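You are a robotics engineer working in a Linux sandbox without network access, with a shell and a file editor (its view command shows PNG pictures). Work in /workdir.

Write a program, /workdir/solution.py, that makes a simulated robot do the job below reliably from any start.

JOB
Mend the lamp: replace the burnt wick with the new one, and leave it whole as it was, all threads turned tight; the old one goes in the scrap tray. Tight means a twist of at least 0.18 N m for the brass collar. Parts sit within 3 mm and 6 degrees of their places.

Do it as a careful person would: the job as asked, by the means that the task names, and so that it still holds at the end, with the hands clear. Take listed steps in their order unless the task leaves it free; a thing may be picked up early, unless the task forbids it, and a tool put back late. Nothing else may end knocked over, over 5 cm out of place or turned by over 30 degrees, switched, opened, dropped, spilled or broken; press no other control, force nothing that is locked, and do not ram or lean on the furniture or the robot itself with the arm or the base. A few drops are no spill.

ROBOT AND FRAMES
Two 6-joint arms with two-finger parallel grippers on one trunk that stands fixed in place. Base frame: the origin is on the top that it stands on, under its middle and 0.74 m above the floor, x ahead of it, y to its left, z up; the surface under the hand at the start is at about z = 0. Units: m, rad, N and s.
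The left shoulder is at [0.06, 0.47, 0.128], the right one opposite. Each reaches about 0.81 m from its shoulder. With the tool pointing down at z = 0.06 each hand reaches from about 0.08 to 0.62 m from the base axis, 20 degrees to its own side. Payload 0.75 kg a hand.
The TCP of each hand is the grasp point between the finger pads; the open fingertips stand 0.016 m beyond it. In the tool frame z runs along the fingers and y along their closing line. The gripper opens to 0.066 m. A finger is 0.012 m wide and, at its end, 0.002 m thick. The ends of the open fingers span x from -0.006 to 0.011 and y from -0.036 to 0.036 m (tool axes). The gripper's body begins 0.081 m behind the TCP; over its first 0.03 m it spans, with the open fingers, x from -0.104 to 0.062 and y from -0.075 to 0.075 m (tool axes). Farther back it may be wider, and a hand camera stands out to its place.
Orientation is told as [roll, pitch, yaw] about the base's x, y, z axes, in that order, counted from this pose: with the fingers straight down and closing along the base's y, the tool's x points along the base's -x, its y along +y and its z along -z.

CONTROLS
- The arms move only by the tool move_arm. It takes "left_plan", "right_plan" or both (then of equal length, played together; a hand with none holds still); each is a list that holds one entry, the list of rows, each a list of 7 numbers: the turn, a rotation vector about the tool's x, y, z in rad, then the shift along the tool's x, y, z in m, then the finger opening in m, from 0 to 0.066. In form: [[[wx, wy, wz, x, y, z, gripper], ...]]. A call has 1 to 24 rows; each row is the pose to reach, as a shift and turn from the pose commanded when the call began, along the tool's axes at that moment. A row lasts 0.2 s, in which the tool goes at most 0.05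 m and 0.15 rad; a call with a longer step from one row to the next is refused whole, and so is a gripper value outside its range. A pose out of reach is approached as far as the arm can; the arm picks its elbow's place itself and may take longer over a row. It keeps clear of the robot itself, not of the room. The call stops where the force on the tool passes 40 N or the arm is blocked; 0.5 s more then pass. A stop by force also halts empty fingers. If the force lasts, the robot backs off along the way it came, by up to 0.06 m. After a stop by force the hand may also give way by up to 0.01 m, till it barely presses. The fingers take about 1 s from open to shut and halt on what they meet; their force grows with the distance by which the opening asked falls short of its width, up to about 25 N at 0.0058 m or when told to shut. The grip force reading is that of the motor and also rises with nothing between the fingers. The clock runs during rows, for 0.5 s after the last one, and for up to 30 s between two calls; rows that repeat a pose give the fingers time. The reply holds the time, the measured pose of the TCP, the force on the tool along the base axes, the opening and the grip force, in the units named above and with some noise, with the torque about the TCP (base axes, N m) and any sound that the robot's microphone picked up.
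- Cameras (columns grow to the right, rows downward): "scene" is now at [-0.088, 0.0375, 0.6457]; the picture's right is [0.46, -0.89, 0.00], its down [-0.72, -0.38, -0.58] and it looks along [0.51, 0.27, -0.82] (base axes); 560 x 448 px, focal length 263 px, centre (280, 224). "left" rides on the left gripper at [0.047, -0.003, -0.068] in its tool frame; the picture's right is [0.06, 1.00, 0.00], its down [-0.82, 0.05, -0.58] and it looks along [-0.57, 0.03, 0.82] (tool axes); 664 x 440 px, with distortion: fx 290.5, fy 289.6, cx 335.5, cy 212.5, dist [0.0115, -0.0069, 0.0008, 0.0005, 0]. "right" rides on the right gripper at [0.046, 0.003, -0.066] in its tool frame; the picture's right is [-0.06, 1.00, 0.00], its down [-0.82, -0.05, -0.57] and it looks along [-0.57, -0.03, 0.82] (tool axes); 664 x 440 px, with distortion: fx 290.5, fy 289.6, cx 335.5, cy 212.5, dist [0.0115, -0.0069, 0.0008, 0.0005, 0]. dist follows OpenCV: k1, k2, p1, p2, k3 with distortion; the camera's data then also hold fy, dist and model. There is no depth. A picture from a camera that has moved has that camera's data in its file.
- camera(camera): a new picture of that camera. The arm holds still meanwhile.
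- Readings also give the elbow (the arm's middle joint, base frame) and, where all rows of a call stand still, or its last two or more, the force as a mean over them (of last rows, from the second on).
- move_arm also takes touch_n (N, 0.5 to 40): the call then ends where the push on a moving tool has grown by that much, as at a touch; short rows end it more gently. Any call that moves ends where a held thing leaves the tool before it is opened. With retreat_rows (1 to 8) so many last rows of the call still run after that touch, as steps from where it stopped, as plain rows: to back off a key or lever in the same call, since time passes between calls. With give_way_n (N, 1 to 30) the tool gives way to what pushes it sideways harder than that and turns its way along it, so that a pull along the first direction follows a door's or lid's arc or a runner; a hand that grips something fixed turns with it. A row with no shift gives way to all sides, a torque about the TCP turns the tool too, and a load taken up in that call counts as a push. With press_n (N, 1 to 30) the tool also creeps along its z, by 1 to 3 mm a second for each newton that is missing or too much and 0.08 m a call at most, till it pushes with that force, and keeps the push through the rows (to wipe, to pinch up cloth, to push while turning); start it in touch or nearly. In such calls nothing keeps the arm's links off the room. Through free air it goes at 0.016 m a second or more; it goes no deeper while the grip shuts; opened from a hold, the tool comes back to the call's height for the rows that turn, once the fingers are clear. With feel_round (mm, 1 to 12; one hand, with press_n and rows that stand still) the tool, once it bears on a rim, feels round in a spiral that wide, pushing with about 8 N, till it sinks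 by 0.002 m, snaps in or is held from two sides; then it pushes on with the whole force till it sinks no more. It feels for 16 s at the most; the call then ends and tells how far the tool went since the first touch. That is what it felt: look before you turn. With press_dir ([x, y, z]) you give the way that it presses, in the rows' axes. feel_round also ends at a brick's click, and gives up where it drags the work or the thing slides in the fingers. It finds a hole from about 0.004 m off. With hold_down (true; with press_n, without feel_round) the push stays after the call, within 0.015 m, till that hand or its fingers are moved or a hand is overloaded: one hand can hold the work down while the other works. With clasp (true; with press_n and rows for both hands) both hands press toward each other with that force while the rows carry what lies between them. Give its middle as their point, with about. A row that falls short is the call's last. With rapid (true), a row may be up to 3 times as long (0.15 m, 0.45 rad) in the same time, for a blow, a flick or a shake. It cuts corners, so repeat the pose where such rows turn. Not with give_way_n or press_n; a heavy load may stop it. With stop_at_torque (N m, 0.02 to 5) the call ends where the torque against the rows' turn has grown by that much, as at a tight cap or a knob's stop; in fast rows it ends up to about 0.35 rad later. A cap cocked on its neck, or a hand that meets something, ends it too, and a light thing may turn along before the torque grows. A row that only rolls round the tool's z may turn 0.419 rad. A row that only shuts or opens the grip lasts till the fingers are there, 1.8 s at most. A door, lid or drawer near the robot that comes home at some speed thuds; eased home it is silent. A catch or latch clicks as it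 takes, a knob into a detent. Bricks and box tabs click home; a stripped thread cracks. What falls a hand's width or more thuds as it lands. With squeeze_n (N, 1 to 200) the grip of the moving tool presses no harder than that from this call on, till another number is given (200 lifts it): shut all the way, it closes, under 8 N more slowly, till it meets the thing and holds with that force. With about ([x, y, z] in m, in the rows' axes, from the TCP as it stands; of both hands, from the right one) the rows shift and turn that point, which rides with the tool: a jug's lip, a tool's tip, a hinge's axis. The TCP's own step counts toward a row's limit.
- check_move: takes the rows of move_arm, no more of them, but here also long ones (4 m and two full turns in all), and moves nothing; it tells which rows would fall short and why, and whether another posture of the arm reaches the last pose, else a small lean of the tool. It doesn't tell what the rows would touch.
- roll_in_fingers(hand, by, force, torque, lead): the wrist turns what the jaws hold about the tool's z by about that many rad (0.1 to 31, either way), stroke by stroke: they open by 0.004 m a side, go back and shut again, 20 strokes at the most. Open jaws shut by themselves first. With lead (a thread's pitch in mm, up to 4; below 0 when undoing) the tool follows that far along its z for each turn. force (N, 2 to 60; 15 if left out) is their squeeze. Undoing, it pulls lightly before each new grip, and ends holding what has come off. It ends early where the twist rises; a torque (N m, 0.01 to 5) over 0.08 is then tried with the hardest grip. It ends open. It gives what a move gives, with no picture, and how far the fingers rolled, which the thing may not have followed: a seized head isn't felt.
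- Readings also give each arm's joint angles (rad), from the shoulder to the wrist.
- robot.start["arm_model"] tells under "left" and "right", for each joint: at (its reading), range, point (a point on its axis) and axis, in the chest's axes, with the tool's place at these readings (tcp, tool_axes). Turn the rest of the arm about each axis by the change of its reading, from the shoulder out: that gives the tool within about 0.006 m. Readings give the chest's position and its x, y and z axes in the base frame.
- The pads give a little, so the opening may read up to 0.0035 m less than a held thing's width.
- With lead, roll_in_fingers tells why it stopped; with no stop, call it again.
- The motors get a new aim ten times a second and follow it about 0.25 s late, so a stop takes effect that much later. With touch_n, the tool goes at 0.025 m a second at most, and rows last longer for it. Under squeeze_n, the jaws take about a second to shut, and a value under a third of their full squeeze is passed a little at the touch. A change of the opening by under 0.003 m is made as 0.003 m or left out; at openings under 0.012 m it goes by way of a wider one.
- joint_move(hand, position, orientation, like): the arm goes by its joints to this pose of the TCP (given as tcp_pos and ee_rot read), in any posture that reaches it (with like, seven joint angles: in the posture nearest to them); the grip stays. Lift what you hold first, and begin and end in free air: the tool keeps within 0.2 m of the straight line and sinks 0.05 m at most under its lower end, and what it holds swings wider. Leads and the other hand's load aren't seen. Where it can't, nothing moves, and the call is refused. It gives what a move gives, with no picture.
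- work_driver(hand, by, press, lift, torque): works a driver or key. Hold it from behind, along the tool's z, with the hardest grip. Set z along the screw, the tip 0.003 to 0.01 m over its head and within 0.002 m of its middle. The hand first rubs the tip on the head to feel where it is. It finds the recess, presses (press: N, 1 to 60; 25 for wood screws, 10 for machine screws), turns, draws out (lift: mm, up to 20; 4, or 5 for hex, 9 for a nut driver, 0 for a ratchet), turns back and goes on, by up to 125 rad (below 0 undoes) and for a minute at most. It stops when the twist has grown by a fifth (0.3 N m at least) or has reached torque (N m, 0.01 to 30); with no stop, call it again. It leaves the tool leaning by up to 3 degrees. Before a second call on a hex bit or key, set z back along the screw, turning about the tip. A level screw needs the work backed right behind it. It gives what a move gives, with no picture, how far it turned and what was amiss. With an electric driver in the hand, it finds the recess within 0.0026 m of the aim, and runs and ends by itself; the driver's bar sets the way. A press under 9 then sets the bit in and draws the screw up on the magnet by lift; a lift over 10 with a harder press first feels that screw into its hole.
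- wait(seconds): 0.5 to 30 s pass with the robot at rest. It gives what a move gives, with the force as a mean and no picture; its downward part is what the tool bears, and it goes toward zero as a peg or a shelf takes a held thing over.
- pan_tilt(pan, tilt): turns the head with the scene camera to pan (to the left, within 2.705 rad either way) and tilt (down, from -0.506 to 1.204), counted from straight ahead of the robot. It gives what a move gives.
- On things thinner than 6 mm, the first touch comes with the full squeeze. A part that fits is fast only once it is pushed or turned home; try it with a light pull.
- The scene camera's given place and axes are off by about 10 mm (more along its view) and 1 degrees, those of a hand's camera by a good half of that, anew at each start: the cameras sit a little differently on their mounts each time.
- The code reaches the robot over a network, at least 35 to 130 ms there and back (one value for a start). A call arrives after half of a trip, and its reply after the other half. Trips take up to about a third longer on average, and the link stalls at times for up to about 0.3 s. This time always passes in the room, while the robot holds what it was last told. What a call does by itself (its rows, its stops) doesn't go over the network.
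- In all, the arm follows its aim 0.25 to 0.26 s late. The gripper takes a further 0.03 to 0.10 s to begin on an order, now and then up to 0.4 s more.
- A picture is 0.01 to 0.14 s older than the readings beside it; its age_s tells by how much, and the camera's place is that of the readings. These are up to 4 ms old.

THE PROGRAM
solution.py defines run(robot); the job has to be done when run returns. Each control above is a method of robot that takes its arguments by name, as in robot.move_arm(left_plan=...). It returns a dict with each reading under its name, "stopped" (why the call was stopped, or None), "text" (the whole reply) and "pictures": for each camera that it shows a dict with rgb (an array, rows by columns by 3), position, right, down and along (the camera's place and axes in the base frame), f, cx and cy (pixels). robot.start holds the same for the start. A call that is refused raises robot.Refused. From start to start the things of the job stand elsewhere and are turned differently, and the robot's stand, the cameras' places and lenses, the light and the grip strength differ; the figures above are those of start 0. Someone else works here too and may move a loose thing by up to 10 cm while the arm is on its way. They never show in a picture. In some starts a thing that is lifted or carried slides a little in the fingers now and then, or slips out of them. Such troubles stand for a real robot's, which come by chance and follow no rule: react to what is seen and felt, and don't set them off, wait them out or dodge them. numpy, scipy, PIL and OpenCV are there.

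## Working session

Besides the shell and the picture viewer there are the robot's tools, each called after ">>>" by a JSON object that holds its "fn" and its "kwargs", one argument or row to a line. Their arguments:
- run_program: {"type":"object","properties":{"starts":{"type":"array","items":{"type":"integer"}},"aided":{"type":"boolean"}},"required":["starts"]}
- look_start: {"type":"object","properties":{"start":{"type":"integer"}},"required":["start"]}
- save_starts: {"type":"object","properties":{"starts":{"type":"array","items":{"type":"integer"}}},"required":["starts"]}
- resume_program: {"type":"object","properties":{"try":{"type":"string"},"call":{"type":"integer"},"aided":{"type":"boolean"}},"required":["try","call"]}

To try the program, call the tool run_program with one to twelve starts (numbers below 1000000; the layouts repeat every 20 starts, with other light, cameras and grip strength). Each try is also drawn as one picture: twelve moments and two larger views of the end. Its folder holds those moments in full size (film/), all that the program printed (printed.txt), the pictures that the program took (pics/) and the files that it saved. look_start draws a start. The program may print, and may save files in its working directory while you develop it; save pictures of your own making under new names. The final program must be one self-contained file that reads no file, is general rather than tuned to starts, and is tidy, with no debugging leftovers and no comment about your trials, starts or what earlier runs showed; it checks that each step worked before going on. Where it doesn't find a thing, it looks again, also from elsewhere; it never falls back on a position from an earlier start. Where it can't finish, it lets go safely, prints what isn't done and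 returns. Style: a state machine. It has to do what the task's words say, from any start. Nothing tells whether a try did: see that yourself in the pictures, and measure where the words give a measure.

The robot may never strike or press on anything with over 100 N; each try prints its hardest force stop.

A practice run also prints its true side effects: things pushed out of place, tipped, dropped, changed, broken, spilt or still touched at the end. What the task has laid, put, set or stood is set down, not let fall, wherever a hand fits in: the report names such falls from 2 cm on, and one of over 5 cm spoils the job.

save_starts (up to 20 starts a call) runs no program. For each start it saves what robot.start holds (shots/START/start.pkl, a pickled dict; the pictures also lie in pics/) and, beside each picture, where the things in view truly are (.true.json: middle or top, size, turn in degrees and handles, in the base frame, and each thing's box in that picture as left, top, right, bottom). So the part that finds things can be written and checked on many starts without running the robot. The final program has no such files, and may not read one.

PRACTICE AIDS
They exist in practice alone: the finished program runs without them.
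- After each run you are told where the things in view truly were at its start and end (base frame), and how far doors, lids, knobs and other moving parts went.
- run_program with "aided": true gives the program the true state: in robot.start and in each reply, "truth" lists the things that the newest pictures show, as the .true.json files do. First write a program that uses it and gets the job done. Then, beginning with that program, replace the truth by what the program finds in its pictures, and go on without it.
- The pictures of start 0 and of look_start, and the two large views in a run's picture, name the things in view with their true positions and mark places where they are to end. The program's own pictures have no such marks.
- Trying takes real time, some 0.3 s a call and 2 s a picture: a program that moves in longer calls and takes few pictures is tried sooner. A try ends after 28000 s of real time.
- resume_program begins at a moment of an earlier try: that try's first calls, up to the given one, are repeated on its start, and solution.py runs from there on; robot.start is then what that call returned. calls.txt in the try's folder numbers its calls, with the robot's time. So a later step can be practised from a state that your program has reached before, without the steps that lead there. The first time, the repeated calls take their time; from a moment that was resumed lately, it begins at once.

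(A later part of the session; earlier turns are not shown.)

View /workdir/pics/lefts.png

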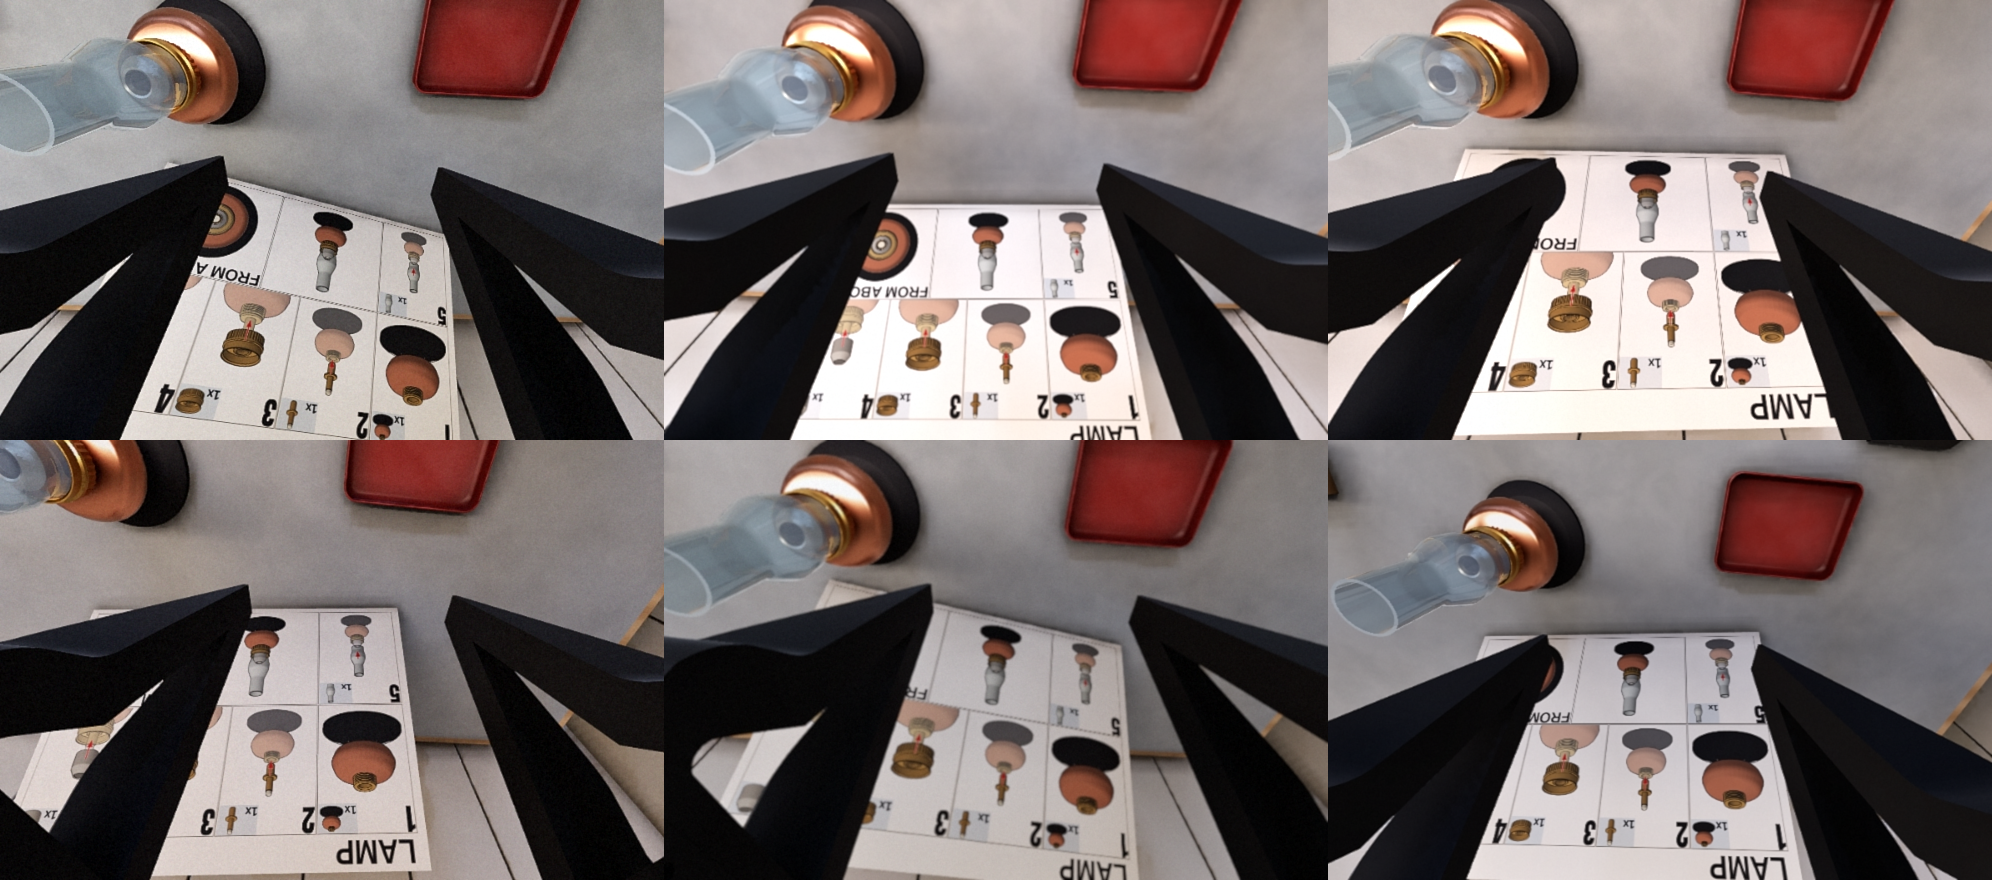

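View /workdir/pics/z.png

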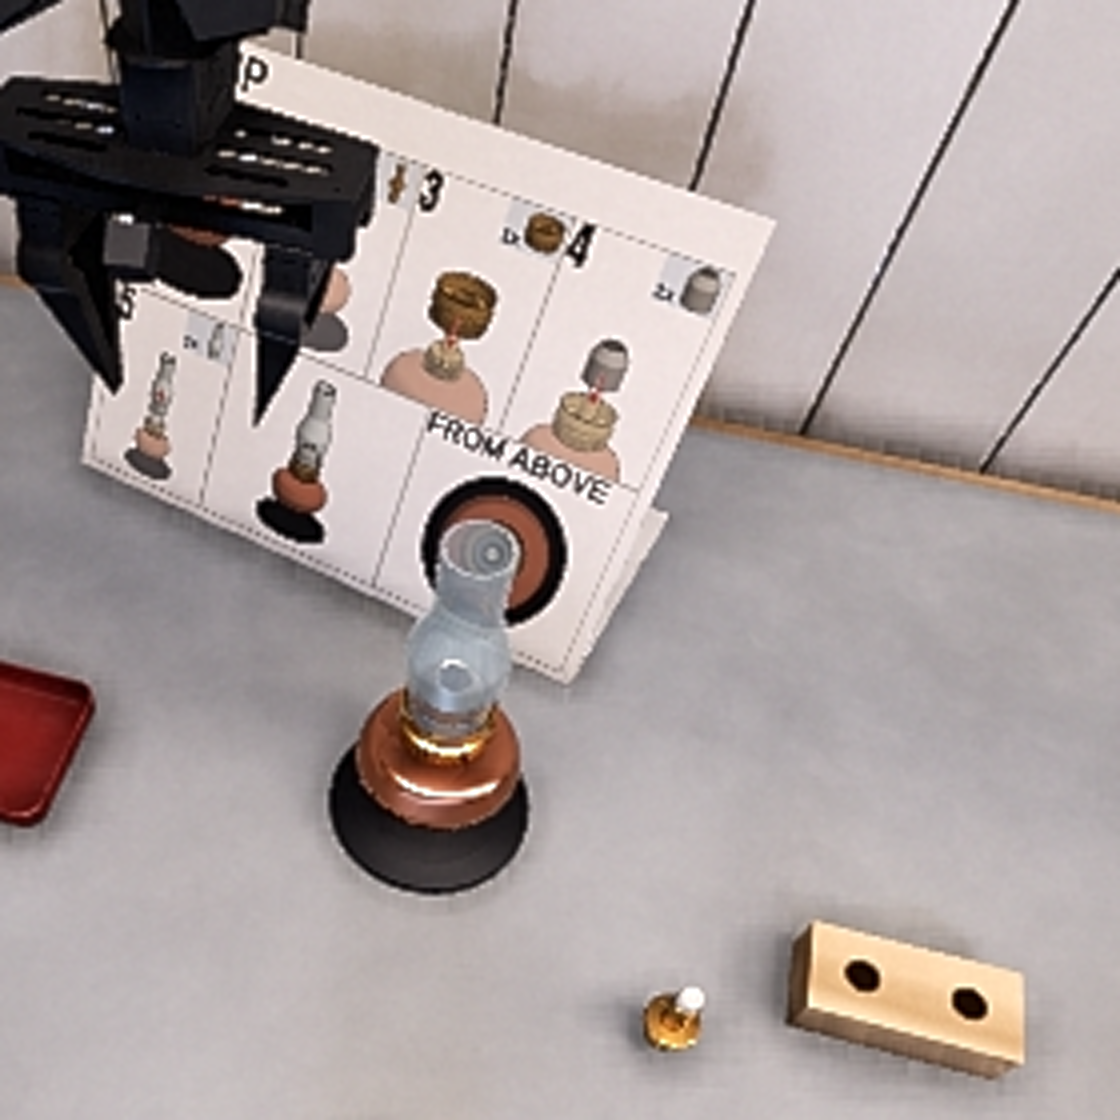

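```bash
mkdir -p /workdir/dev && cd /workdir && cat > dev/base.py <<'EOF'
import numpy as np, pickle, json
from scipy.spatial.transform import Rotation as Rot
R0 = np.diag([-1.0, 1.0, -1.0])
def rpy2R(r): return Rot.from_euler('xyz', r).as_matrix() @ R0
def R2rpy(R): return Rot.from_matrix(R @ R0).as_euler('xyz')
def rv(v): return Rot.from_rotvec(v).as_matrix()
def lg(R): return Rot.from_matrix(R).as_rotvec()
LOG=[]
def rec(tag, r, **kw):
    d={k:v for k,v in r.items() if k not in('pictures',)}
    d['pics']={c:{a:b for a,b in p.items() if a!='rgb'} for c,p in r.get('pictures',{}).items()}
    d['tag']=tag; d.update(kw); LOG.append(d)
    pickle.dump(LOG,open('log.pkl','wb'))
class Arm:
    def __init__(s, robot, side):
        s.robot, s.side = robot, side
        s.read(robot.start); s.cp, s.cR = s.p.copy(), s.R.copy(); s.gap = s.g
    def read(s, r):
        s.r = r
        s.p = np.array(r[s.side+'_tcp_pos']); s.R = rpy2R(r[s.side+'_ee_rot']); s.g = r[s.side+'_finger_gap']
        s.f = np.array(r[s.side+'_ft_force']); s.t = np.array(r[s.side+'_wrist_torque']); s.q=np.array(r[s.side+'_joint angles']); s.gf=r[s.side+'_finger_force']
    def show(s, tag):
        print(f"{tag}: t={s.r['time']} p={s.p} rpy={np.round(R2rpy(s.R),3)} err={np.round((s.p-s.cp)*1000,1)} rerr={np.round(np.degrees(lg(s.R@s.cR.T)),2)} g={s.g} gf={s.gf} f={s.f} tq={s.t} stop={s.r['stopped']}")
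    def jm(s, p, rpy, **kw):
        r = s.robot.joint_move(hand=s.side, position=list(map(float,p)), orientation=list(map(float,rpy)), **kw)
        s.read(r); s.cp=np.array(p,float); s.cR=rpy2R(rpy); rec('jm',r,cp=s.cp,cR=s.cR); s.show('jm'); return r
    def go(s, p=None, R=None, gap=None, step=0.04, astep=0.12, hold=0, tag='go', **kw):
        p = s.cp if p is None else np.array(p,float); R = s.cR if R is None else R
        if gap is not None: s.gap = gap
        while True:
            dp = s.cR.T @ (p - s.cp); dw = lg(s.cR.T @ R)
            n = max(1, int(np.ceil(max(np.linalg.norm(dp)/step, np.linalg.norm(dw)/astep))))
            m = min(n, 24-hold)
            rows = [[*(dw*k/n), *(dp*k/n), s.gap] for k in range(1, m+1)]
            rows += [rows[-1]]*hold
            r = s.robot.move_arm(**{s.side+'_plan': [[list(map(float,x)) for x in rows]]}, **kw)
            s.read(r)
            s.cp = s.cp + s.cR @ dp*m/n; s.cR = s.cR @ rv(dw*m/n)
            rec(tag, r, cp=s.cp, cR=s.cR); s.show(tag)
            if r['stopped'] or m == n: return r
    def pic(s, cam=None, tag='pic'):
        r = s.robot.camera(camera=cam or s.side); rec(tag, r)
        return r
EOF
cat > dev/e1.py <<'EOF'
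def run(robot):
    L=Arm(robot,'left'); Rr=Arm(robot,'right')
    r=L.pic()
    print(r['text']); print(r.keys())
    r=L.jm([0.25,0.25,0.33],[0,0,0]); print(r['text'])
    r=L.go([0.295,0.15,0.33],rpy2R([0,0,0])); print(r['text'], list(r['pictures'].keys()))
    L.pic()
    L.go([0.295,0.15,0.275]); L.pic()
    L.go(gap=0.033); L.pic()
    L.go(gap=0.0); L.pic()
    L.go(gap=0.066)
    L.go([0.2,0.25,0.30],rpy2R([0,0,-0.8])); L.pic()
    L.go([0.21,0.24,0.15],rpy2R([0,-0.4,-0.8])); L.pic()
    L.go([0.23,0.22,0.11],rpy2R([0,-0.8,-0.8])); L.pic()
    L.go([0.2,0.2,0.2],rpy2R([0,0,-0.8])); 
    L.go([0.18,0.05,0.2],rpy2R([0,0,-0.4])); L.pic()
    L.go([0.24,0.03,0.1],rpy2R([0,-0.2,-0.4])); L.pic()
    L.go([0.25,0.025,0.05],rpy2R([0,-0.7,-0.4])); L.pic()
    L.go([0.18,0.05,0.2],rpy2R([0,0,-0.4]))
    L.go([0.2,0.3,0.3],rpy2R([0,0,0]))
    L.go([0.40,0.3,0.2],rpy2R([0,-0.6,-0.2])); L.pic()
    L.go([0.2,0.35,0.3],rpy2R([0,0,0]))
    Rr.jm([0.235,-0.2,0.2],[0,0,0.0]); Rr.pic()
    Rr.go([0.235,-0.15,0.08]); Rr.pic()
    Rr.go([0.24,-0.06,0.15],rpy2R([0,0,0.8])); Rr.pic()
    Rr.go([0.294,0.007,0.11],rpy2R([0,0,0.8])); Rr.pic()
EOF
cat dev/base.py dev/e1.py > solution.py
```

```text
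(no output)
```

>>> {"fn": "run_program", "kwargs": {
  "starts": [0],
  "aided": true
}}

```text
start 0: the program ran to its end; ended at 33 s after 37 calls; force stops 0; side effects: none; picture: runs/002_start0/film.png
truly, at the start (base frame, m): new wick middle [0.294, 0.007, 0.034], turned -172.0 degrees; flame cone middle [0.295, 0.15, 0.124], turned -90.0 degrees; glass chimney middle [0.295, 0.15, 0.174], turned -90.0 degrees; brass collar middle [0.295, 0.15, 0.105], turned -90.0 degrees; burnt wick middle [0.295, 0.15, 0.106], turned -90.0 degrees; lamp scrap top [0.255, 0.46, 0.004], turned -90.0 degrees; oil lamp base middle [0.295, 0.15, 0.05], turned -90.0 degrees; scrap tray middle [0.255, 0.46, 0.011], turned -90.0 degrees; leaflet middle [0.513, 0.164, 0.133], turned -97.0 degrees; wick holder middle [0.235, -0.15, 0.017], turned -90.0 degrees
truly, at the end (base frame, m): new wick middle [0.294, 0.007, 0.034], turned -172.0 degrees; flame cone middle [0.295, 0.15, 0.124], turned -90.0 degrees; glass chimney middle [0.295, 0.15, 0.174], turned -90.0 degrees; brass collar middle [0.295, 0.15, 0.105], turned -90.0 degrees; lamp scrap top [0.255, 0.46, 0.004], turned -90.0 degrees; oil lamp base middle [0.295, 0.15, 0.05], turned -90.0 degrees; wick holder middle [0.235, -0.15, 0.017], turned -90.0 degrees; leaflet middle [0.513, 0.164, 0.133], turned -97.0 degrees; scrap tray middle [0.255, 0.46, 0.011], turned -90.0 degrees
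=0.1 f=[ 3.1 -4.9  3.3] tq=[-0.12 -0.12  0.02] stop=None
go: t=10.9 p=[0.209  0.2399 0.1451] rpy=[ 0.002 -0.379 -0.799] err=[-1.  -0.1 -4.9] rerr=[0.94 0.76 0.1 ] g=0.066 gf=0.0 f=[ 3.3 -4.5  2.8] tq=[0.09 0.13 0.05] stop=None
go: t=12.4 p=[0.23   0.2204 0.1094] rpy=[ 0.001 -0.796 -0.793] err=[ 0.   0.4 -0.6] rerr=[0.19 0.13 0.44] g=0.066 gf=0.0 f=[-0.7 -0.9  2.3] tq=[0.14 0.02 0.13] stop=None
go: t=14.5 p=[0.1981 0.202  0.1945] rpy=[ 0.009  0.01  -0.803] err=[-1.9  2.  -5.5] rerr=[ 0.77  0.03 -0.17] g=0.066 gf=0.1 f=[-3.2  5.  -3.9] tq=[-0.03 -0.1   0.03] stop=None
go: t=15.8 p=[0.1771 0.0537 0.1929] rpy=[ 0.012  0.008 -0.4  ] err=[-2.9  3.7 -7.1] rerr=[ 0.81  0.15 -0.  ] g=0.066 gf=0.2 f=[-2.2  7.3 -2.4] tq=[-0.14  0.02  0.02] stop=None
go: t=17.1 p=[0.2377 0.0309 0.097 ] rpy=[ 0.005 -0.192 -0.401] err=[-2.3  0.9 -3. ] rerr=[ 0.44  0.31 -0.  ] g=0.066 gf=0.0 f=[ 0.  -1.8  2.6] tq=[0.07 0.09 0.05] stop=None
go: t=18.7 p=[0.2501 0.0259 0.0478] rpy=[ 0.007 -0.688 -0.393] err=[ 0.1  0.9 -2.2] rerr=[0.55 0.52 0.66] g=0.066 gf=0.0 f=[ 0.8 -0.7  2.2] tq=[ 0.09 -0.01  0.16] stop=None
go: t=20.5 p=[0.1791 0.0526 0.1924] rpy=[ 0.017  0.003 -0.403] err=[-0.9  2.6 -7.6] rerr=[ 0.96 -0.22 -0.17] g=0.066 gf=0.0 f=[-3.5  8.  -2.3] tq=[-0.06 -0.11  0.01] stop=None
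go: t=22.5 p=[0.201  0.2972 0.2953] rpy=[0.011 0.007 0.002] err=[ 1.  -2.8 -4.7] rerr=[0.63 0.4  0.11] g=0.066 gf=0.0 f=[ 2.8 -3.8  3.5] tq=[-0.11 -0.09  0.  ] stop=None
go: t=24.3 p=[0.3975 0.2991 0.1989] rpy=[ 0.    -0.588 -0.197] err=[-2.5 -0.9 -1.1] rerr=[0.14 0.67 0.17] g=0.066 gf=0.1 f=[ 0.7 -0.3  2.9] tq=[-0.01  0.12  0.03] stop=None
go: t=26.2 p=[0.2011 0.3506 0.2929] rpy=[0.014 0.013 0.   ] err=[ 1.1  0.6 -7.1] rerr=[ 0.8   0.74 -0.01] g=0.066 gf=0.1 f=[-0.2  0.7 -4.6] tq=[-0.05 -0.11  0.  ] stop=None
jm: t=28.1 p=[ 0.2353 -0.2013  0.1993] rpy=[-0.007  0.002  0.002] err=[ 0.3 -1.3 -0.7] rerr=[-0.4   0.11  0.11] g=0.066 gf=0.0 f=[-0.1  0.6  3.2] tq=[-0.18  0.04  0.  ] stop=None
go: t=29.5 p=[ 0.2359 -0.1524  0.0796] rpy=[-0.009  0.002  0.002] err=[ 0.9 -2.4 -0.4] rerr=[-0.52  0.11  0.12] g=0.066 gf=0.1 f=[1.2 0.6 2.2] tq=[-0.15  0.05  0.04] stop=None
go: t=31.6 p=[ 0.2386 -0.0637  0.1432] rpy=[-0.007  0.014  0.797] err=[-1.4 -3.7 -6.8] rerr=[-0.85  0.27 -0.17] g=0.066 gf=0.0 f=[-3.1 -7.8 -2.3] tq=[ 0.17 -0.03 -0.01] stop=None
go: t=32.8 p=[0.293  0.0047 0.1017] rpy=[-0.009  0.021  0.798] err=[-1.  -2.3 -8.3] rerr=[-1.22  0.47 -0.11] g=0.066 gf=0.0 f=[ -4.5 -10.4  -2.3] tq=[ 0.1  -0.12 -0.01] stop=None
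```

```bash
cd /workdir; ls runs/002_start0 runs/002_start0/pics | head -80; head -c 5000 runs/002_start0/printed.txt; cat > dev/mont.py <<'EOF'
import sys,cv2,numpy as np
def mont(files,out,cols=3,scale=1.0):
    ims=[]
    for f in files:
        im=cv2.imread(f); 
        im=cv2.resize(im,(int(664*scale),int(440*scale)),interpolation=cv2.INTER_AREA if scale<1 else cv2.INTER_CUBIC)
        cv2.putText(im,f.split('/')[-1][:-4],(4,14),cv2.FONT_HERSHEY_SIMPLEX,0.5,(0,255,0),1); ims.append(im)
    while len(ims)%cols: ims.append(np.zeros_like(ims[0]))
    cv2.imwrite(out,np.vstack([np.hstack(ims[i:i+cols]) for i in range(0,len(ims),cols)]))
if __name__=='__main__':
    mont(sys.argv[3:],'/workdir/pics/m.png',int(sys.argv[1]),float(sys.argv[2]))
EOF
```

```text
runs/002_start0:
calls.txt
film
film.png
log.pkl
pics
printed.txt
solution.py

runs/002_start0/pics:
000_left.json
000_left.png
000_right.json
000_right.png
000_scene.json
000_scene.png
001_left.json
001_left.png
004_left.json
004_left.png
006_left.json
006_left.png
008_left.json
008_left.png
011_left.json
011_left.png
014_left.json
014_left.png
017_left.json
017_left.png
019_left.json
019_left.png
022_left.json
022_left.png
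025_left.json
025_left.png
027_left.json
027_left.png
032_left.json
032_left.png
036_right.json
036_right.png
038_right.json
038_right.png
040_right.json
040_right.png
042_right.json
042_right.png
taken
dict_keys(['stopped', 'text', 'taken', 'truth', 'pictures'])
jm: t=1.1 p=[0.2506 0.2508 0.3299] rpy=[ 0.005  0.    -0.002] err=[ 0.6  0.8 -0.1] rerr=[ 0.29 -0.   -0.11] g=0.066 gf=0.1 f=[ 0.4 -0.6  2.2] tq=[0.12 0.04 0.01] stop=None
time: 1.1
left_tcp_pos: [0.2506, 0.2508, 0.3299]
left_ee_rot: [0.005, 0.0, -0.002]
left_ft_force: [0.4, -0.6, 2.2]
left_wrist_torque: [0.12, 0.04, 0.01]
left_finger_gap: 0.066
left_finger_force: 0.1
left_joint angles: [0.857, -0.173, 0.0, 1.417, -0.003, 1.901, 0.853]
left_elbow: [0.0649, 0.465, 0.434]
right_tcp_pos: [0.301, -0.4702, 0.3249]
right_ee_rot: [-0.003, 0.012, 0.004]
right_ft_force: [0.1, -0.2, 0.1]
right_wrist_torque: [0.06, 0.02, 0.06]
right_finger_gap: 0.066
right_finger_force: 0.2
right_joint angles: [0.002, -0.333, 0.0, 1.587, -0.003, 1.901, -0.003]
right_elbow: [0.018, -0.4701, 0.4308]
chest position: [0.0, 0.0, 0.1278]
chest axes: [[1.0, 0.0, 0.0], [0.0, 1.0, 0.0], [0.0, 0.0, 1.0]]
head pan, tilt: [0.48, 0.955]
go: t=2.3 p=[0.2958 0.1506 0.3241] rpy=[0.016 0.007 0.   ] err=[ 0.8  0.6 -5.9] rerr=[ 0.92  0.4  -0.  ] g=0.066 gf=0.0 f=[-3.9  7.3 -6.2] tq=[-0.1  -0.11  0.02] stop=None
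time: 2.3
left_tcp_pos: [0.2958, 0.1506, 0.3241]
left_ee_rot: [0.016, 0.007, 0.0]
left_ft_force: [-3.9, 7.3, -6.2]
left_wrist_torque: [-0.1, -0.11, 0.02]
left_finger_gap: 0.066
left_finger_force: 0.0
left_joint angles: [0.935, 0.222, 0.0, 0.953, -0.003, 1.986, 0.934]
left_elbow: [0.133, 0.37, 0.408]
right_tcp_pos: [0.301, -0.4702, 0.3248]
right_ee_rot: [-0.003, 0.012, 0.004]
right_ft_force: [-0.6, -0.8, 0.3]
right_wrist_torque: [0.05, 0.02, 0.02]
right_finger_gap: 0.066
right_finger_force: 0.0
right_joint angles: [0.002, -0.333, 0.0, 1.587, -0.003, 1.901, -0.003]
right_elbow: [0.018, -0.4701, 0.4308]
left joints allow a turn about the tool's z of: [3.84, -2.094]
chest position: [0.0, 0.0, 0.1278]
chest axes: [[1.0, 0.0, 0.0], [0.0, 1.0, 0.0], [0.0, 0.0, 1.0]]
head pan, tilt: [0.48, 0.955] []
go: t=3.3 p=[0.2984 0.1474 0.2646] rpy=[0.026 0.016 0.   ] err=[  3.4  -2.6 -10.4] rerr=[ 1.49  0.92 -0.01] g=0.066 gf=0.2 f=[ 6.5 -7.6  3.7] tq=[0.1  0.01 0.02] stop=None
go: t=4.5 p=[0.2982 0.1474 0.2642] rpy=[0.026 0.016 0.   ] err=[  3.2  -2.6 -10.8] rerr=[ 1.49  0.92 -0.01] g=0.033 gf=0.0 f=[ 4.2 -5.3  1.2] tq=[-0.07 -0.15 -0.01] stop=None
go: t=5.8 p=[0.298  0.1474 0.2643] rpy=[ 0.024  0.016 -0.   ] err=[  3.   -2.6 -10.7] rerr=[ 1.38  0.92 -0.01] g=0.0 gf=19.8 f=[ 4.2 -5.3  1.7] tq=[-0.05 -0.16  0.  ] stop=None
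go: t=7.4 p=[0.2976 0.1475 0.2644] rpy=[0.024 0.018 0.   ] err=[  2.6  -2.5 -10.6] rerr=[ 1.38  1.03 -0.01] g=0.066 gf=0.0 f=[ 3.2 -6.1  1.9] tq=[-0.05 -0.14 -0.02] stop=None
go: t=9.3 p=[0.2027 0.2468 0.2946] rpy=[ 0.002  0.011 -0.796] err=[ 2.7 -3.2 -5.4] rerr=[0.53 0.36 0.23] g=0.066 gf=0.1 f=[ 3.1 -4.9  3.3] tq=[-0.12 -0.12  0.02] stop=None
go: t=10.9 p=[0.209  0.2399 0.1451] rpy=[ 0.002 -0.379 -0.799] err=[-1.  -0.1 -4.9] rerr=[0.94 0.76 0.1 ] g=0.066 gf=0.0 f=[ 3.3 -4.5  2.8] tq=[0.09 0.13 0.05] stop=None
go: t=12.4 p=[0.23   0.2204 0.1094] rpy=[ 0.001 -0.796 -0.793] err=[ 0.   0.4 -0.6] rerr=[0.19 0.13 0.44] g=0.066 gf=0.0 f=[-0.7 -0.9  2.3] tq=[0.14 0.02 0.13] stop=None
go: t=14.5 p=[0.1981 0.202  0.1945] rpy=[ 0.009  0.01  -0.803] err=[-1.9  2.  -5.5] rerr=[ 0.77  0.03 -0.17] g=0.066 gf=0.1 f=[-3.2  5.  -3.9] tq=[-0.03 -0.1   0.03] stop=None
go: t=15.8 p=[0.1771 0.0537 0.1929] rpy=[ 0.012  0.008 -0.4  ] err=[-2.9  3.7 -7.1] rerr=[ 0.81  0.15 -0.  ] g=0.066 gf=0.2 f=[-2.2  7.3 -2.4] tq=[-0.14  0.02  0.02] stop=None
go: t=17.1 p=[0.2377 0.0309 0.097 ] rpy=[ 0.005 -0.192 -0.401] err=[-2.3  0.9 -3. ] rerr=[ 0.44  0.31 -0.  ] g=0.066 gf=0.0 f=[ 0.  -1.8  2.6] tq=[0.07 0.09 0.05] stop=None
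go: t=18.7 p=[0.2501 0.0259 0.0478] rpy=[ 0.007 -0.688 -0.393] err=[ 0.1  0.9 -2.2] rerr=[0.55 0.52 0.66] g=0.066 gf=0.0 f=[ 0.8 -0.7  2.2] tq=[ 0.09 -0.01  0.16] stop=None
go: t=20.5 p=[0.1791 0.0526 0.1924] rpy=[ 0.017  0.003 -0.403] err=[-0.9  2.6 -7.6] rerr=[ 0.96 -0.22 -0.17] g=0.066 gf=0.0 f=[-3.5  8.  -2.3] tq=[-0.06 -0.11  0.01] stop=None
go: t=22.5 p=[0.201  0.2972 0.2953] rpy=[0.011 0.007 0.002] err=[ 1.  -2.8 -4.7] rerr=[0.63 0.4  0.11] g=0.066 gf=0.0 f=[ 2.8 -3.8  3.5] tq=[-0.11 -0.09  0.  ] stop=None
go: t=24.3 p=[0.3975 0.2991 0.1989] rpy=[ 0.    -0.588 -0.197] err=[-2.5 -0.9 -1.1] rerr=[0.14 0.67 0.17] g=0.066 gf=0.1 f=[ 0.7 -0.3  2.9] tq=[-0.01  0.12  0.03] stop=None
go: t=26.2 p=[0.2011 0.3506 0.2929] rpy=[0.014 0.013 0.   ] err=[ 1.1  0.6 -7.1] rerr=[ 0.8   0.74 -0.01] g=0.066 gf=0.1 f=[-0.2  0.7 -4.6] tq=[-0.05 -0.11  0.  ] stop=None
jm: t=28.1 p=[ 0.2353 -0.2013  0.1993] rpy=[-0.007  0.002  0.002] err=[ 0.3 -1.3 -0.7] rerr=[-0.4   0.11  0.11] g=0.066 gf=0.0 f=[-0.1  0.6  3.2] tq=[-0.18  0.04  0.  ] stop=None
go: t=29.5 p=[ 0.2359 -0.1524  0.0796] rpy=[-0.009  0.002  0.002] err=[ 0.9 -2.4 -0.4] rerr=[-0.52  0.11  0.12] g=0.066 gf=0.1 f=[1.2 0.6 2.2] tq=[-0.15  0.05  0.04] stop=None
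go: t=31.6 p=[ 0.2386 -0.0637  0.1432] rpy=[-0.007  0.014  0.797] err=[-1.4 -3.7 -6.8] rerr=
```

```bash
cd /workdir; P=runs/002_start0/pics; python3 dev/mont.py 3 1.0 $P/004_left.png $P/006_left.png $P/008_left.png $P/011_left.png $P/014_left.png $P/017_left.png $P/019_left.png $P/022_left.png $P/025_left.png; cp pics/m.png pics/m1.png; python3 dev/mont.py 3 1.0 $P/027_left.png $P/032_left.png $P/036_right.png $P/038_right.png $P/040_right.png $P/042_right.png; cat runs/002_start0/calls.txt | head -20
```

```text
1 0.1 s camera
2 1.1 s joint_move
3 2.3 s move_arm
4 2.3 s camera
5 3.3 s move_arm
6 3.4 s camera
7 4.5 s move_arm
8 4.6 s camera
9 5.8 s move_arm
10 5.8 s camera
11 7.4 s move_arm
12 9.3 s move_arm
13 9.4 s camera
14 10.9 s move_arm
15 10.9 s camera
16 12.4 s move_arm
17 12.5 s camera
18 14.5 s move_arm
19 15.8 s move_arm
20 15.9 s camera
```

View /workdir/pics/m1.png

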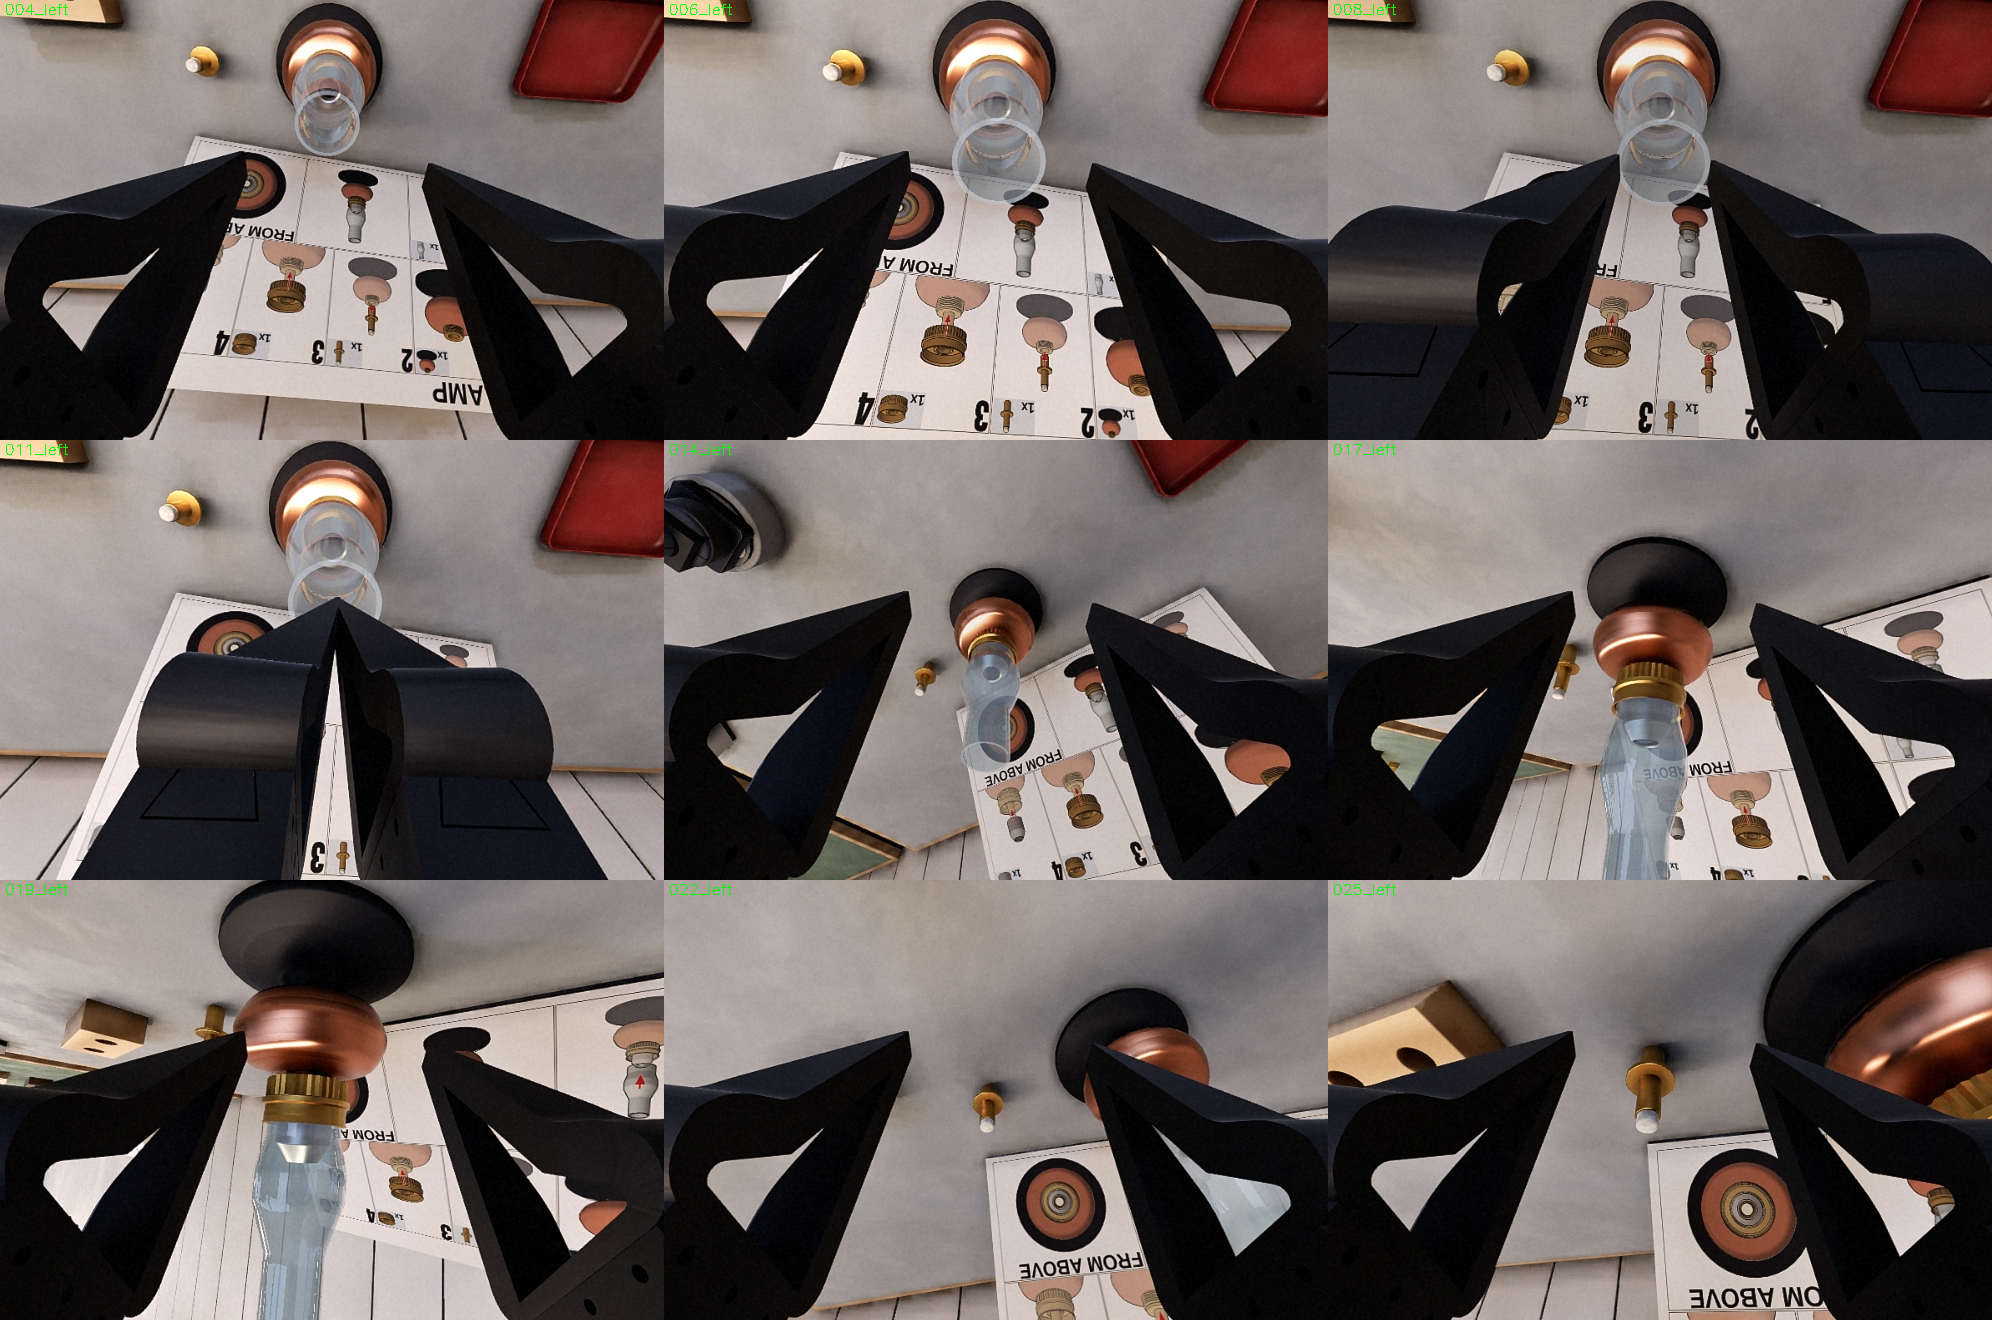

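View /workdir/pics/m.png

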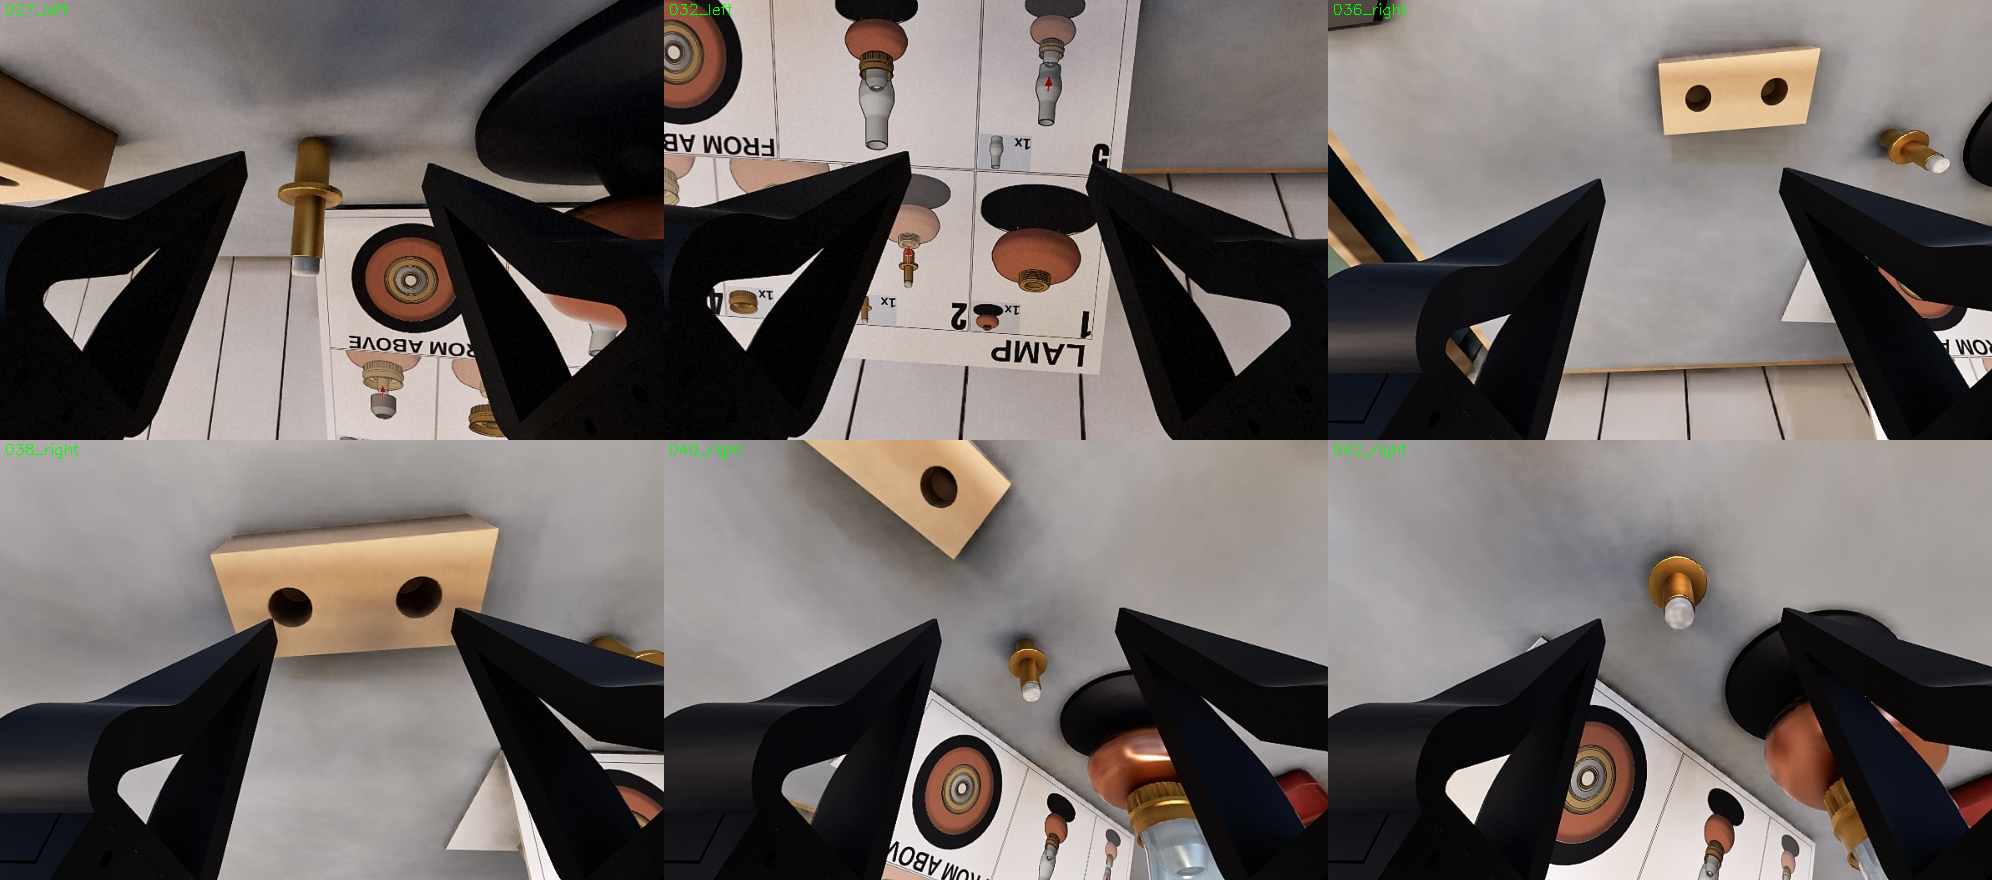

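```bash
cd /workdir; P=runs/002_start0/pics; python3 -c "
import cv2,numpy as np
P='$P/'
def c(f,x0,y0,x1,y1,s):
    im=cv2.imread(P+f)[y0:y1,x0:x1][::-1,::-1]
    im=(255*(im/255.)**0.7).astype(np.uint8)
    return cv2.resize(im,None,fx=s,fy=s,interpolation=cv2.INTER_CUBIC)
a=c('019_left.png',210,0,420,330,3)
b=c('027_left.png',260,120,360,285,6)
d=c('006_left.png',250,275,330,385,9)
cv2.imwrite('pics/z.png',np.hstack([a,b,d]))
"
python3 - <<'EOF'
import pickle,numpy as np
L=pickle.load(open('/workdir/runs/002_start0/log.pkl','rb'))
for d in L:
    if d['tag']=='pic':
        print(d['truth'] if not isinstance(d['truth'],list) else [(t['name'],t.get('box')) for t in d['truth']], d['pics'], d['taken'])
        break
print(L[2].keys(), L[2].get('truth'))
EOF
```

```text
[('new wick', None), ('flame cone', None), ('glass chimney', None), ('brass collar', None), ('burnt wick', None), ('lamp scrap', None), ('oil lamp base', None), ('scrap tray', None), ('leaflet', None), ('wick holder', None)] {'left': {'position': array([0.2315, 0.3102, 0.4387]), 'right': array([-0.0592,  0.9982,  0.0081]), 'down': array([0.8222, 0.0443, 0.5675]), 'along': array([ 0.5661,  0.0403, -0.8233]), 'f': 290.5, 'cx': 335.5, 'cy': 212.5, 'fy': 289.6, 'dist': array([ 0.0115, -0.0069,  0.0008,  0.0005,  0.    ]), 'model': 'radial', 'age_s': 0.097}} 
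dict_keys(['stopped', 'text', 'time', 'left_tcp_pos', 'left_ee_rot', 'left_ft_force', 'left_wrist_torque', 'left_finger_gap', 'left_finger_force', 'left_joint angles', 'left_elbow', 'right_tcp_pos', 'right_ee_rot', 'right_ft_force', 'right_wrist_torque', 'right_finger_gap', 'right_finger_force', 'right_joint angles', 'right_elbow', "left joints allow a turn about the tool's z of", 'chest position', 'chest axes', 'head pan, tilt', 'truth', 'pics', 'tag', 'cp', 'cR']) [{'name': 'new wick', 'centre': [0.294, 0.007, 0.034], 'size': [0.032, 0.032, 0.068], 'yaw': -172.0, 'tilt': 0, 'foot_top_z': [0.0, 0.068]}, {'name': 'flame cone', 'centre': [0.295, 0.15, 0.124], 'size': [0.035, 0.035, 0.035], 'yaw': -90.0, 'tilt': 0, 'foot_top_z': [0.107, 0.142]}, {'name': 'glass chimney', 'centre': [0.295, 0.15, 0.174], 'size': [0.058, 0.058, 0.135], 'yaw': -90.0, 'tilt': 0, 'foot_top_z': [0.107, 0.242]}, {'name': 'brass collar', 'centre': [0.295, 0.15, 0.105], 'size': [0.056, 0.056, 0.028], 'yaw': -90.0, 'tilt': 0, 'foot_top_z': [0.091, 0.119]}, {'name': 'burnt wick', 'centre': [0.295, 0.15, 0.106], 'size': [0.032, 0.032, 0.068], 'yaw': -90.0, 'tilt': 0, 'foot_top_z': [0.072, 0.14]}, {'name': 'lamp scrap', 'top': [0.255, 0.46, 0.004], 'size': [0.144, 0.104], 'yaw': -90.0}, {'name': 'oil lamp base', 'centre': [0.295, 0.15, 0.05], 'size': [0.132, 0.132, 0.1], 'yaw': -90.0, 'tilt': 0, 'foot_top_z': [0.0, 0.1]}, {'name': 'leaflet', 'centre': [0.513, 0.164, 0.133], 'size': [0.42, 0.193, 0.265], 'yaw': -97.0, 'tilt': 0, 'foot_top_z': [0.0, 0.265]}, {'name': 'wick holder', 'centre': [0.235, -0.15, 0.017], 'size': [0.12, 0.056, 0.034], 'yaw': -90.0, 'tilt': 0, 'foot_top_z': [0.0, 0.034]}, {'name': 'scrap tray', 'centre': [0.255, 0.46, 0.011], 'size': [0.15, 0.11, 0.022], 'yaw': -90.0, 'tilt': 0, 'foot_top_z':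 [0.0, 0.022]}]
```

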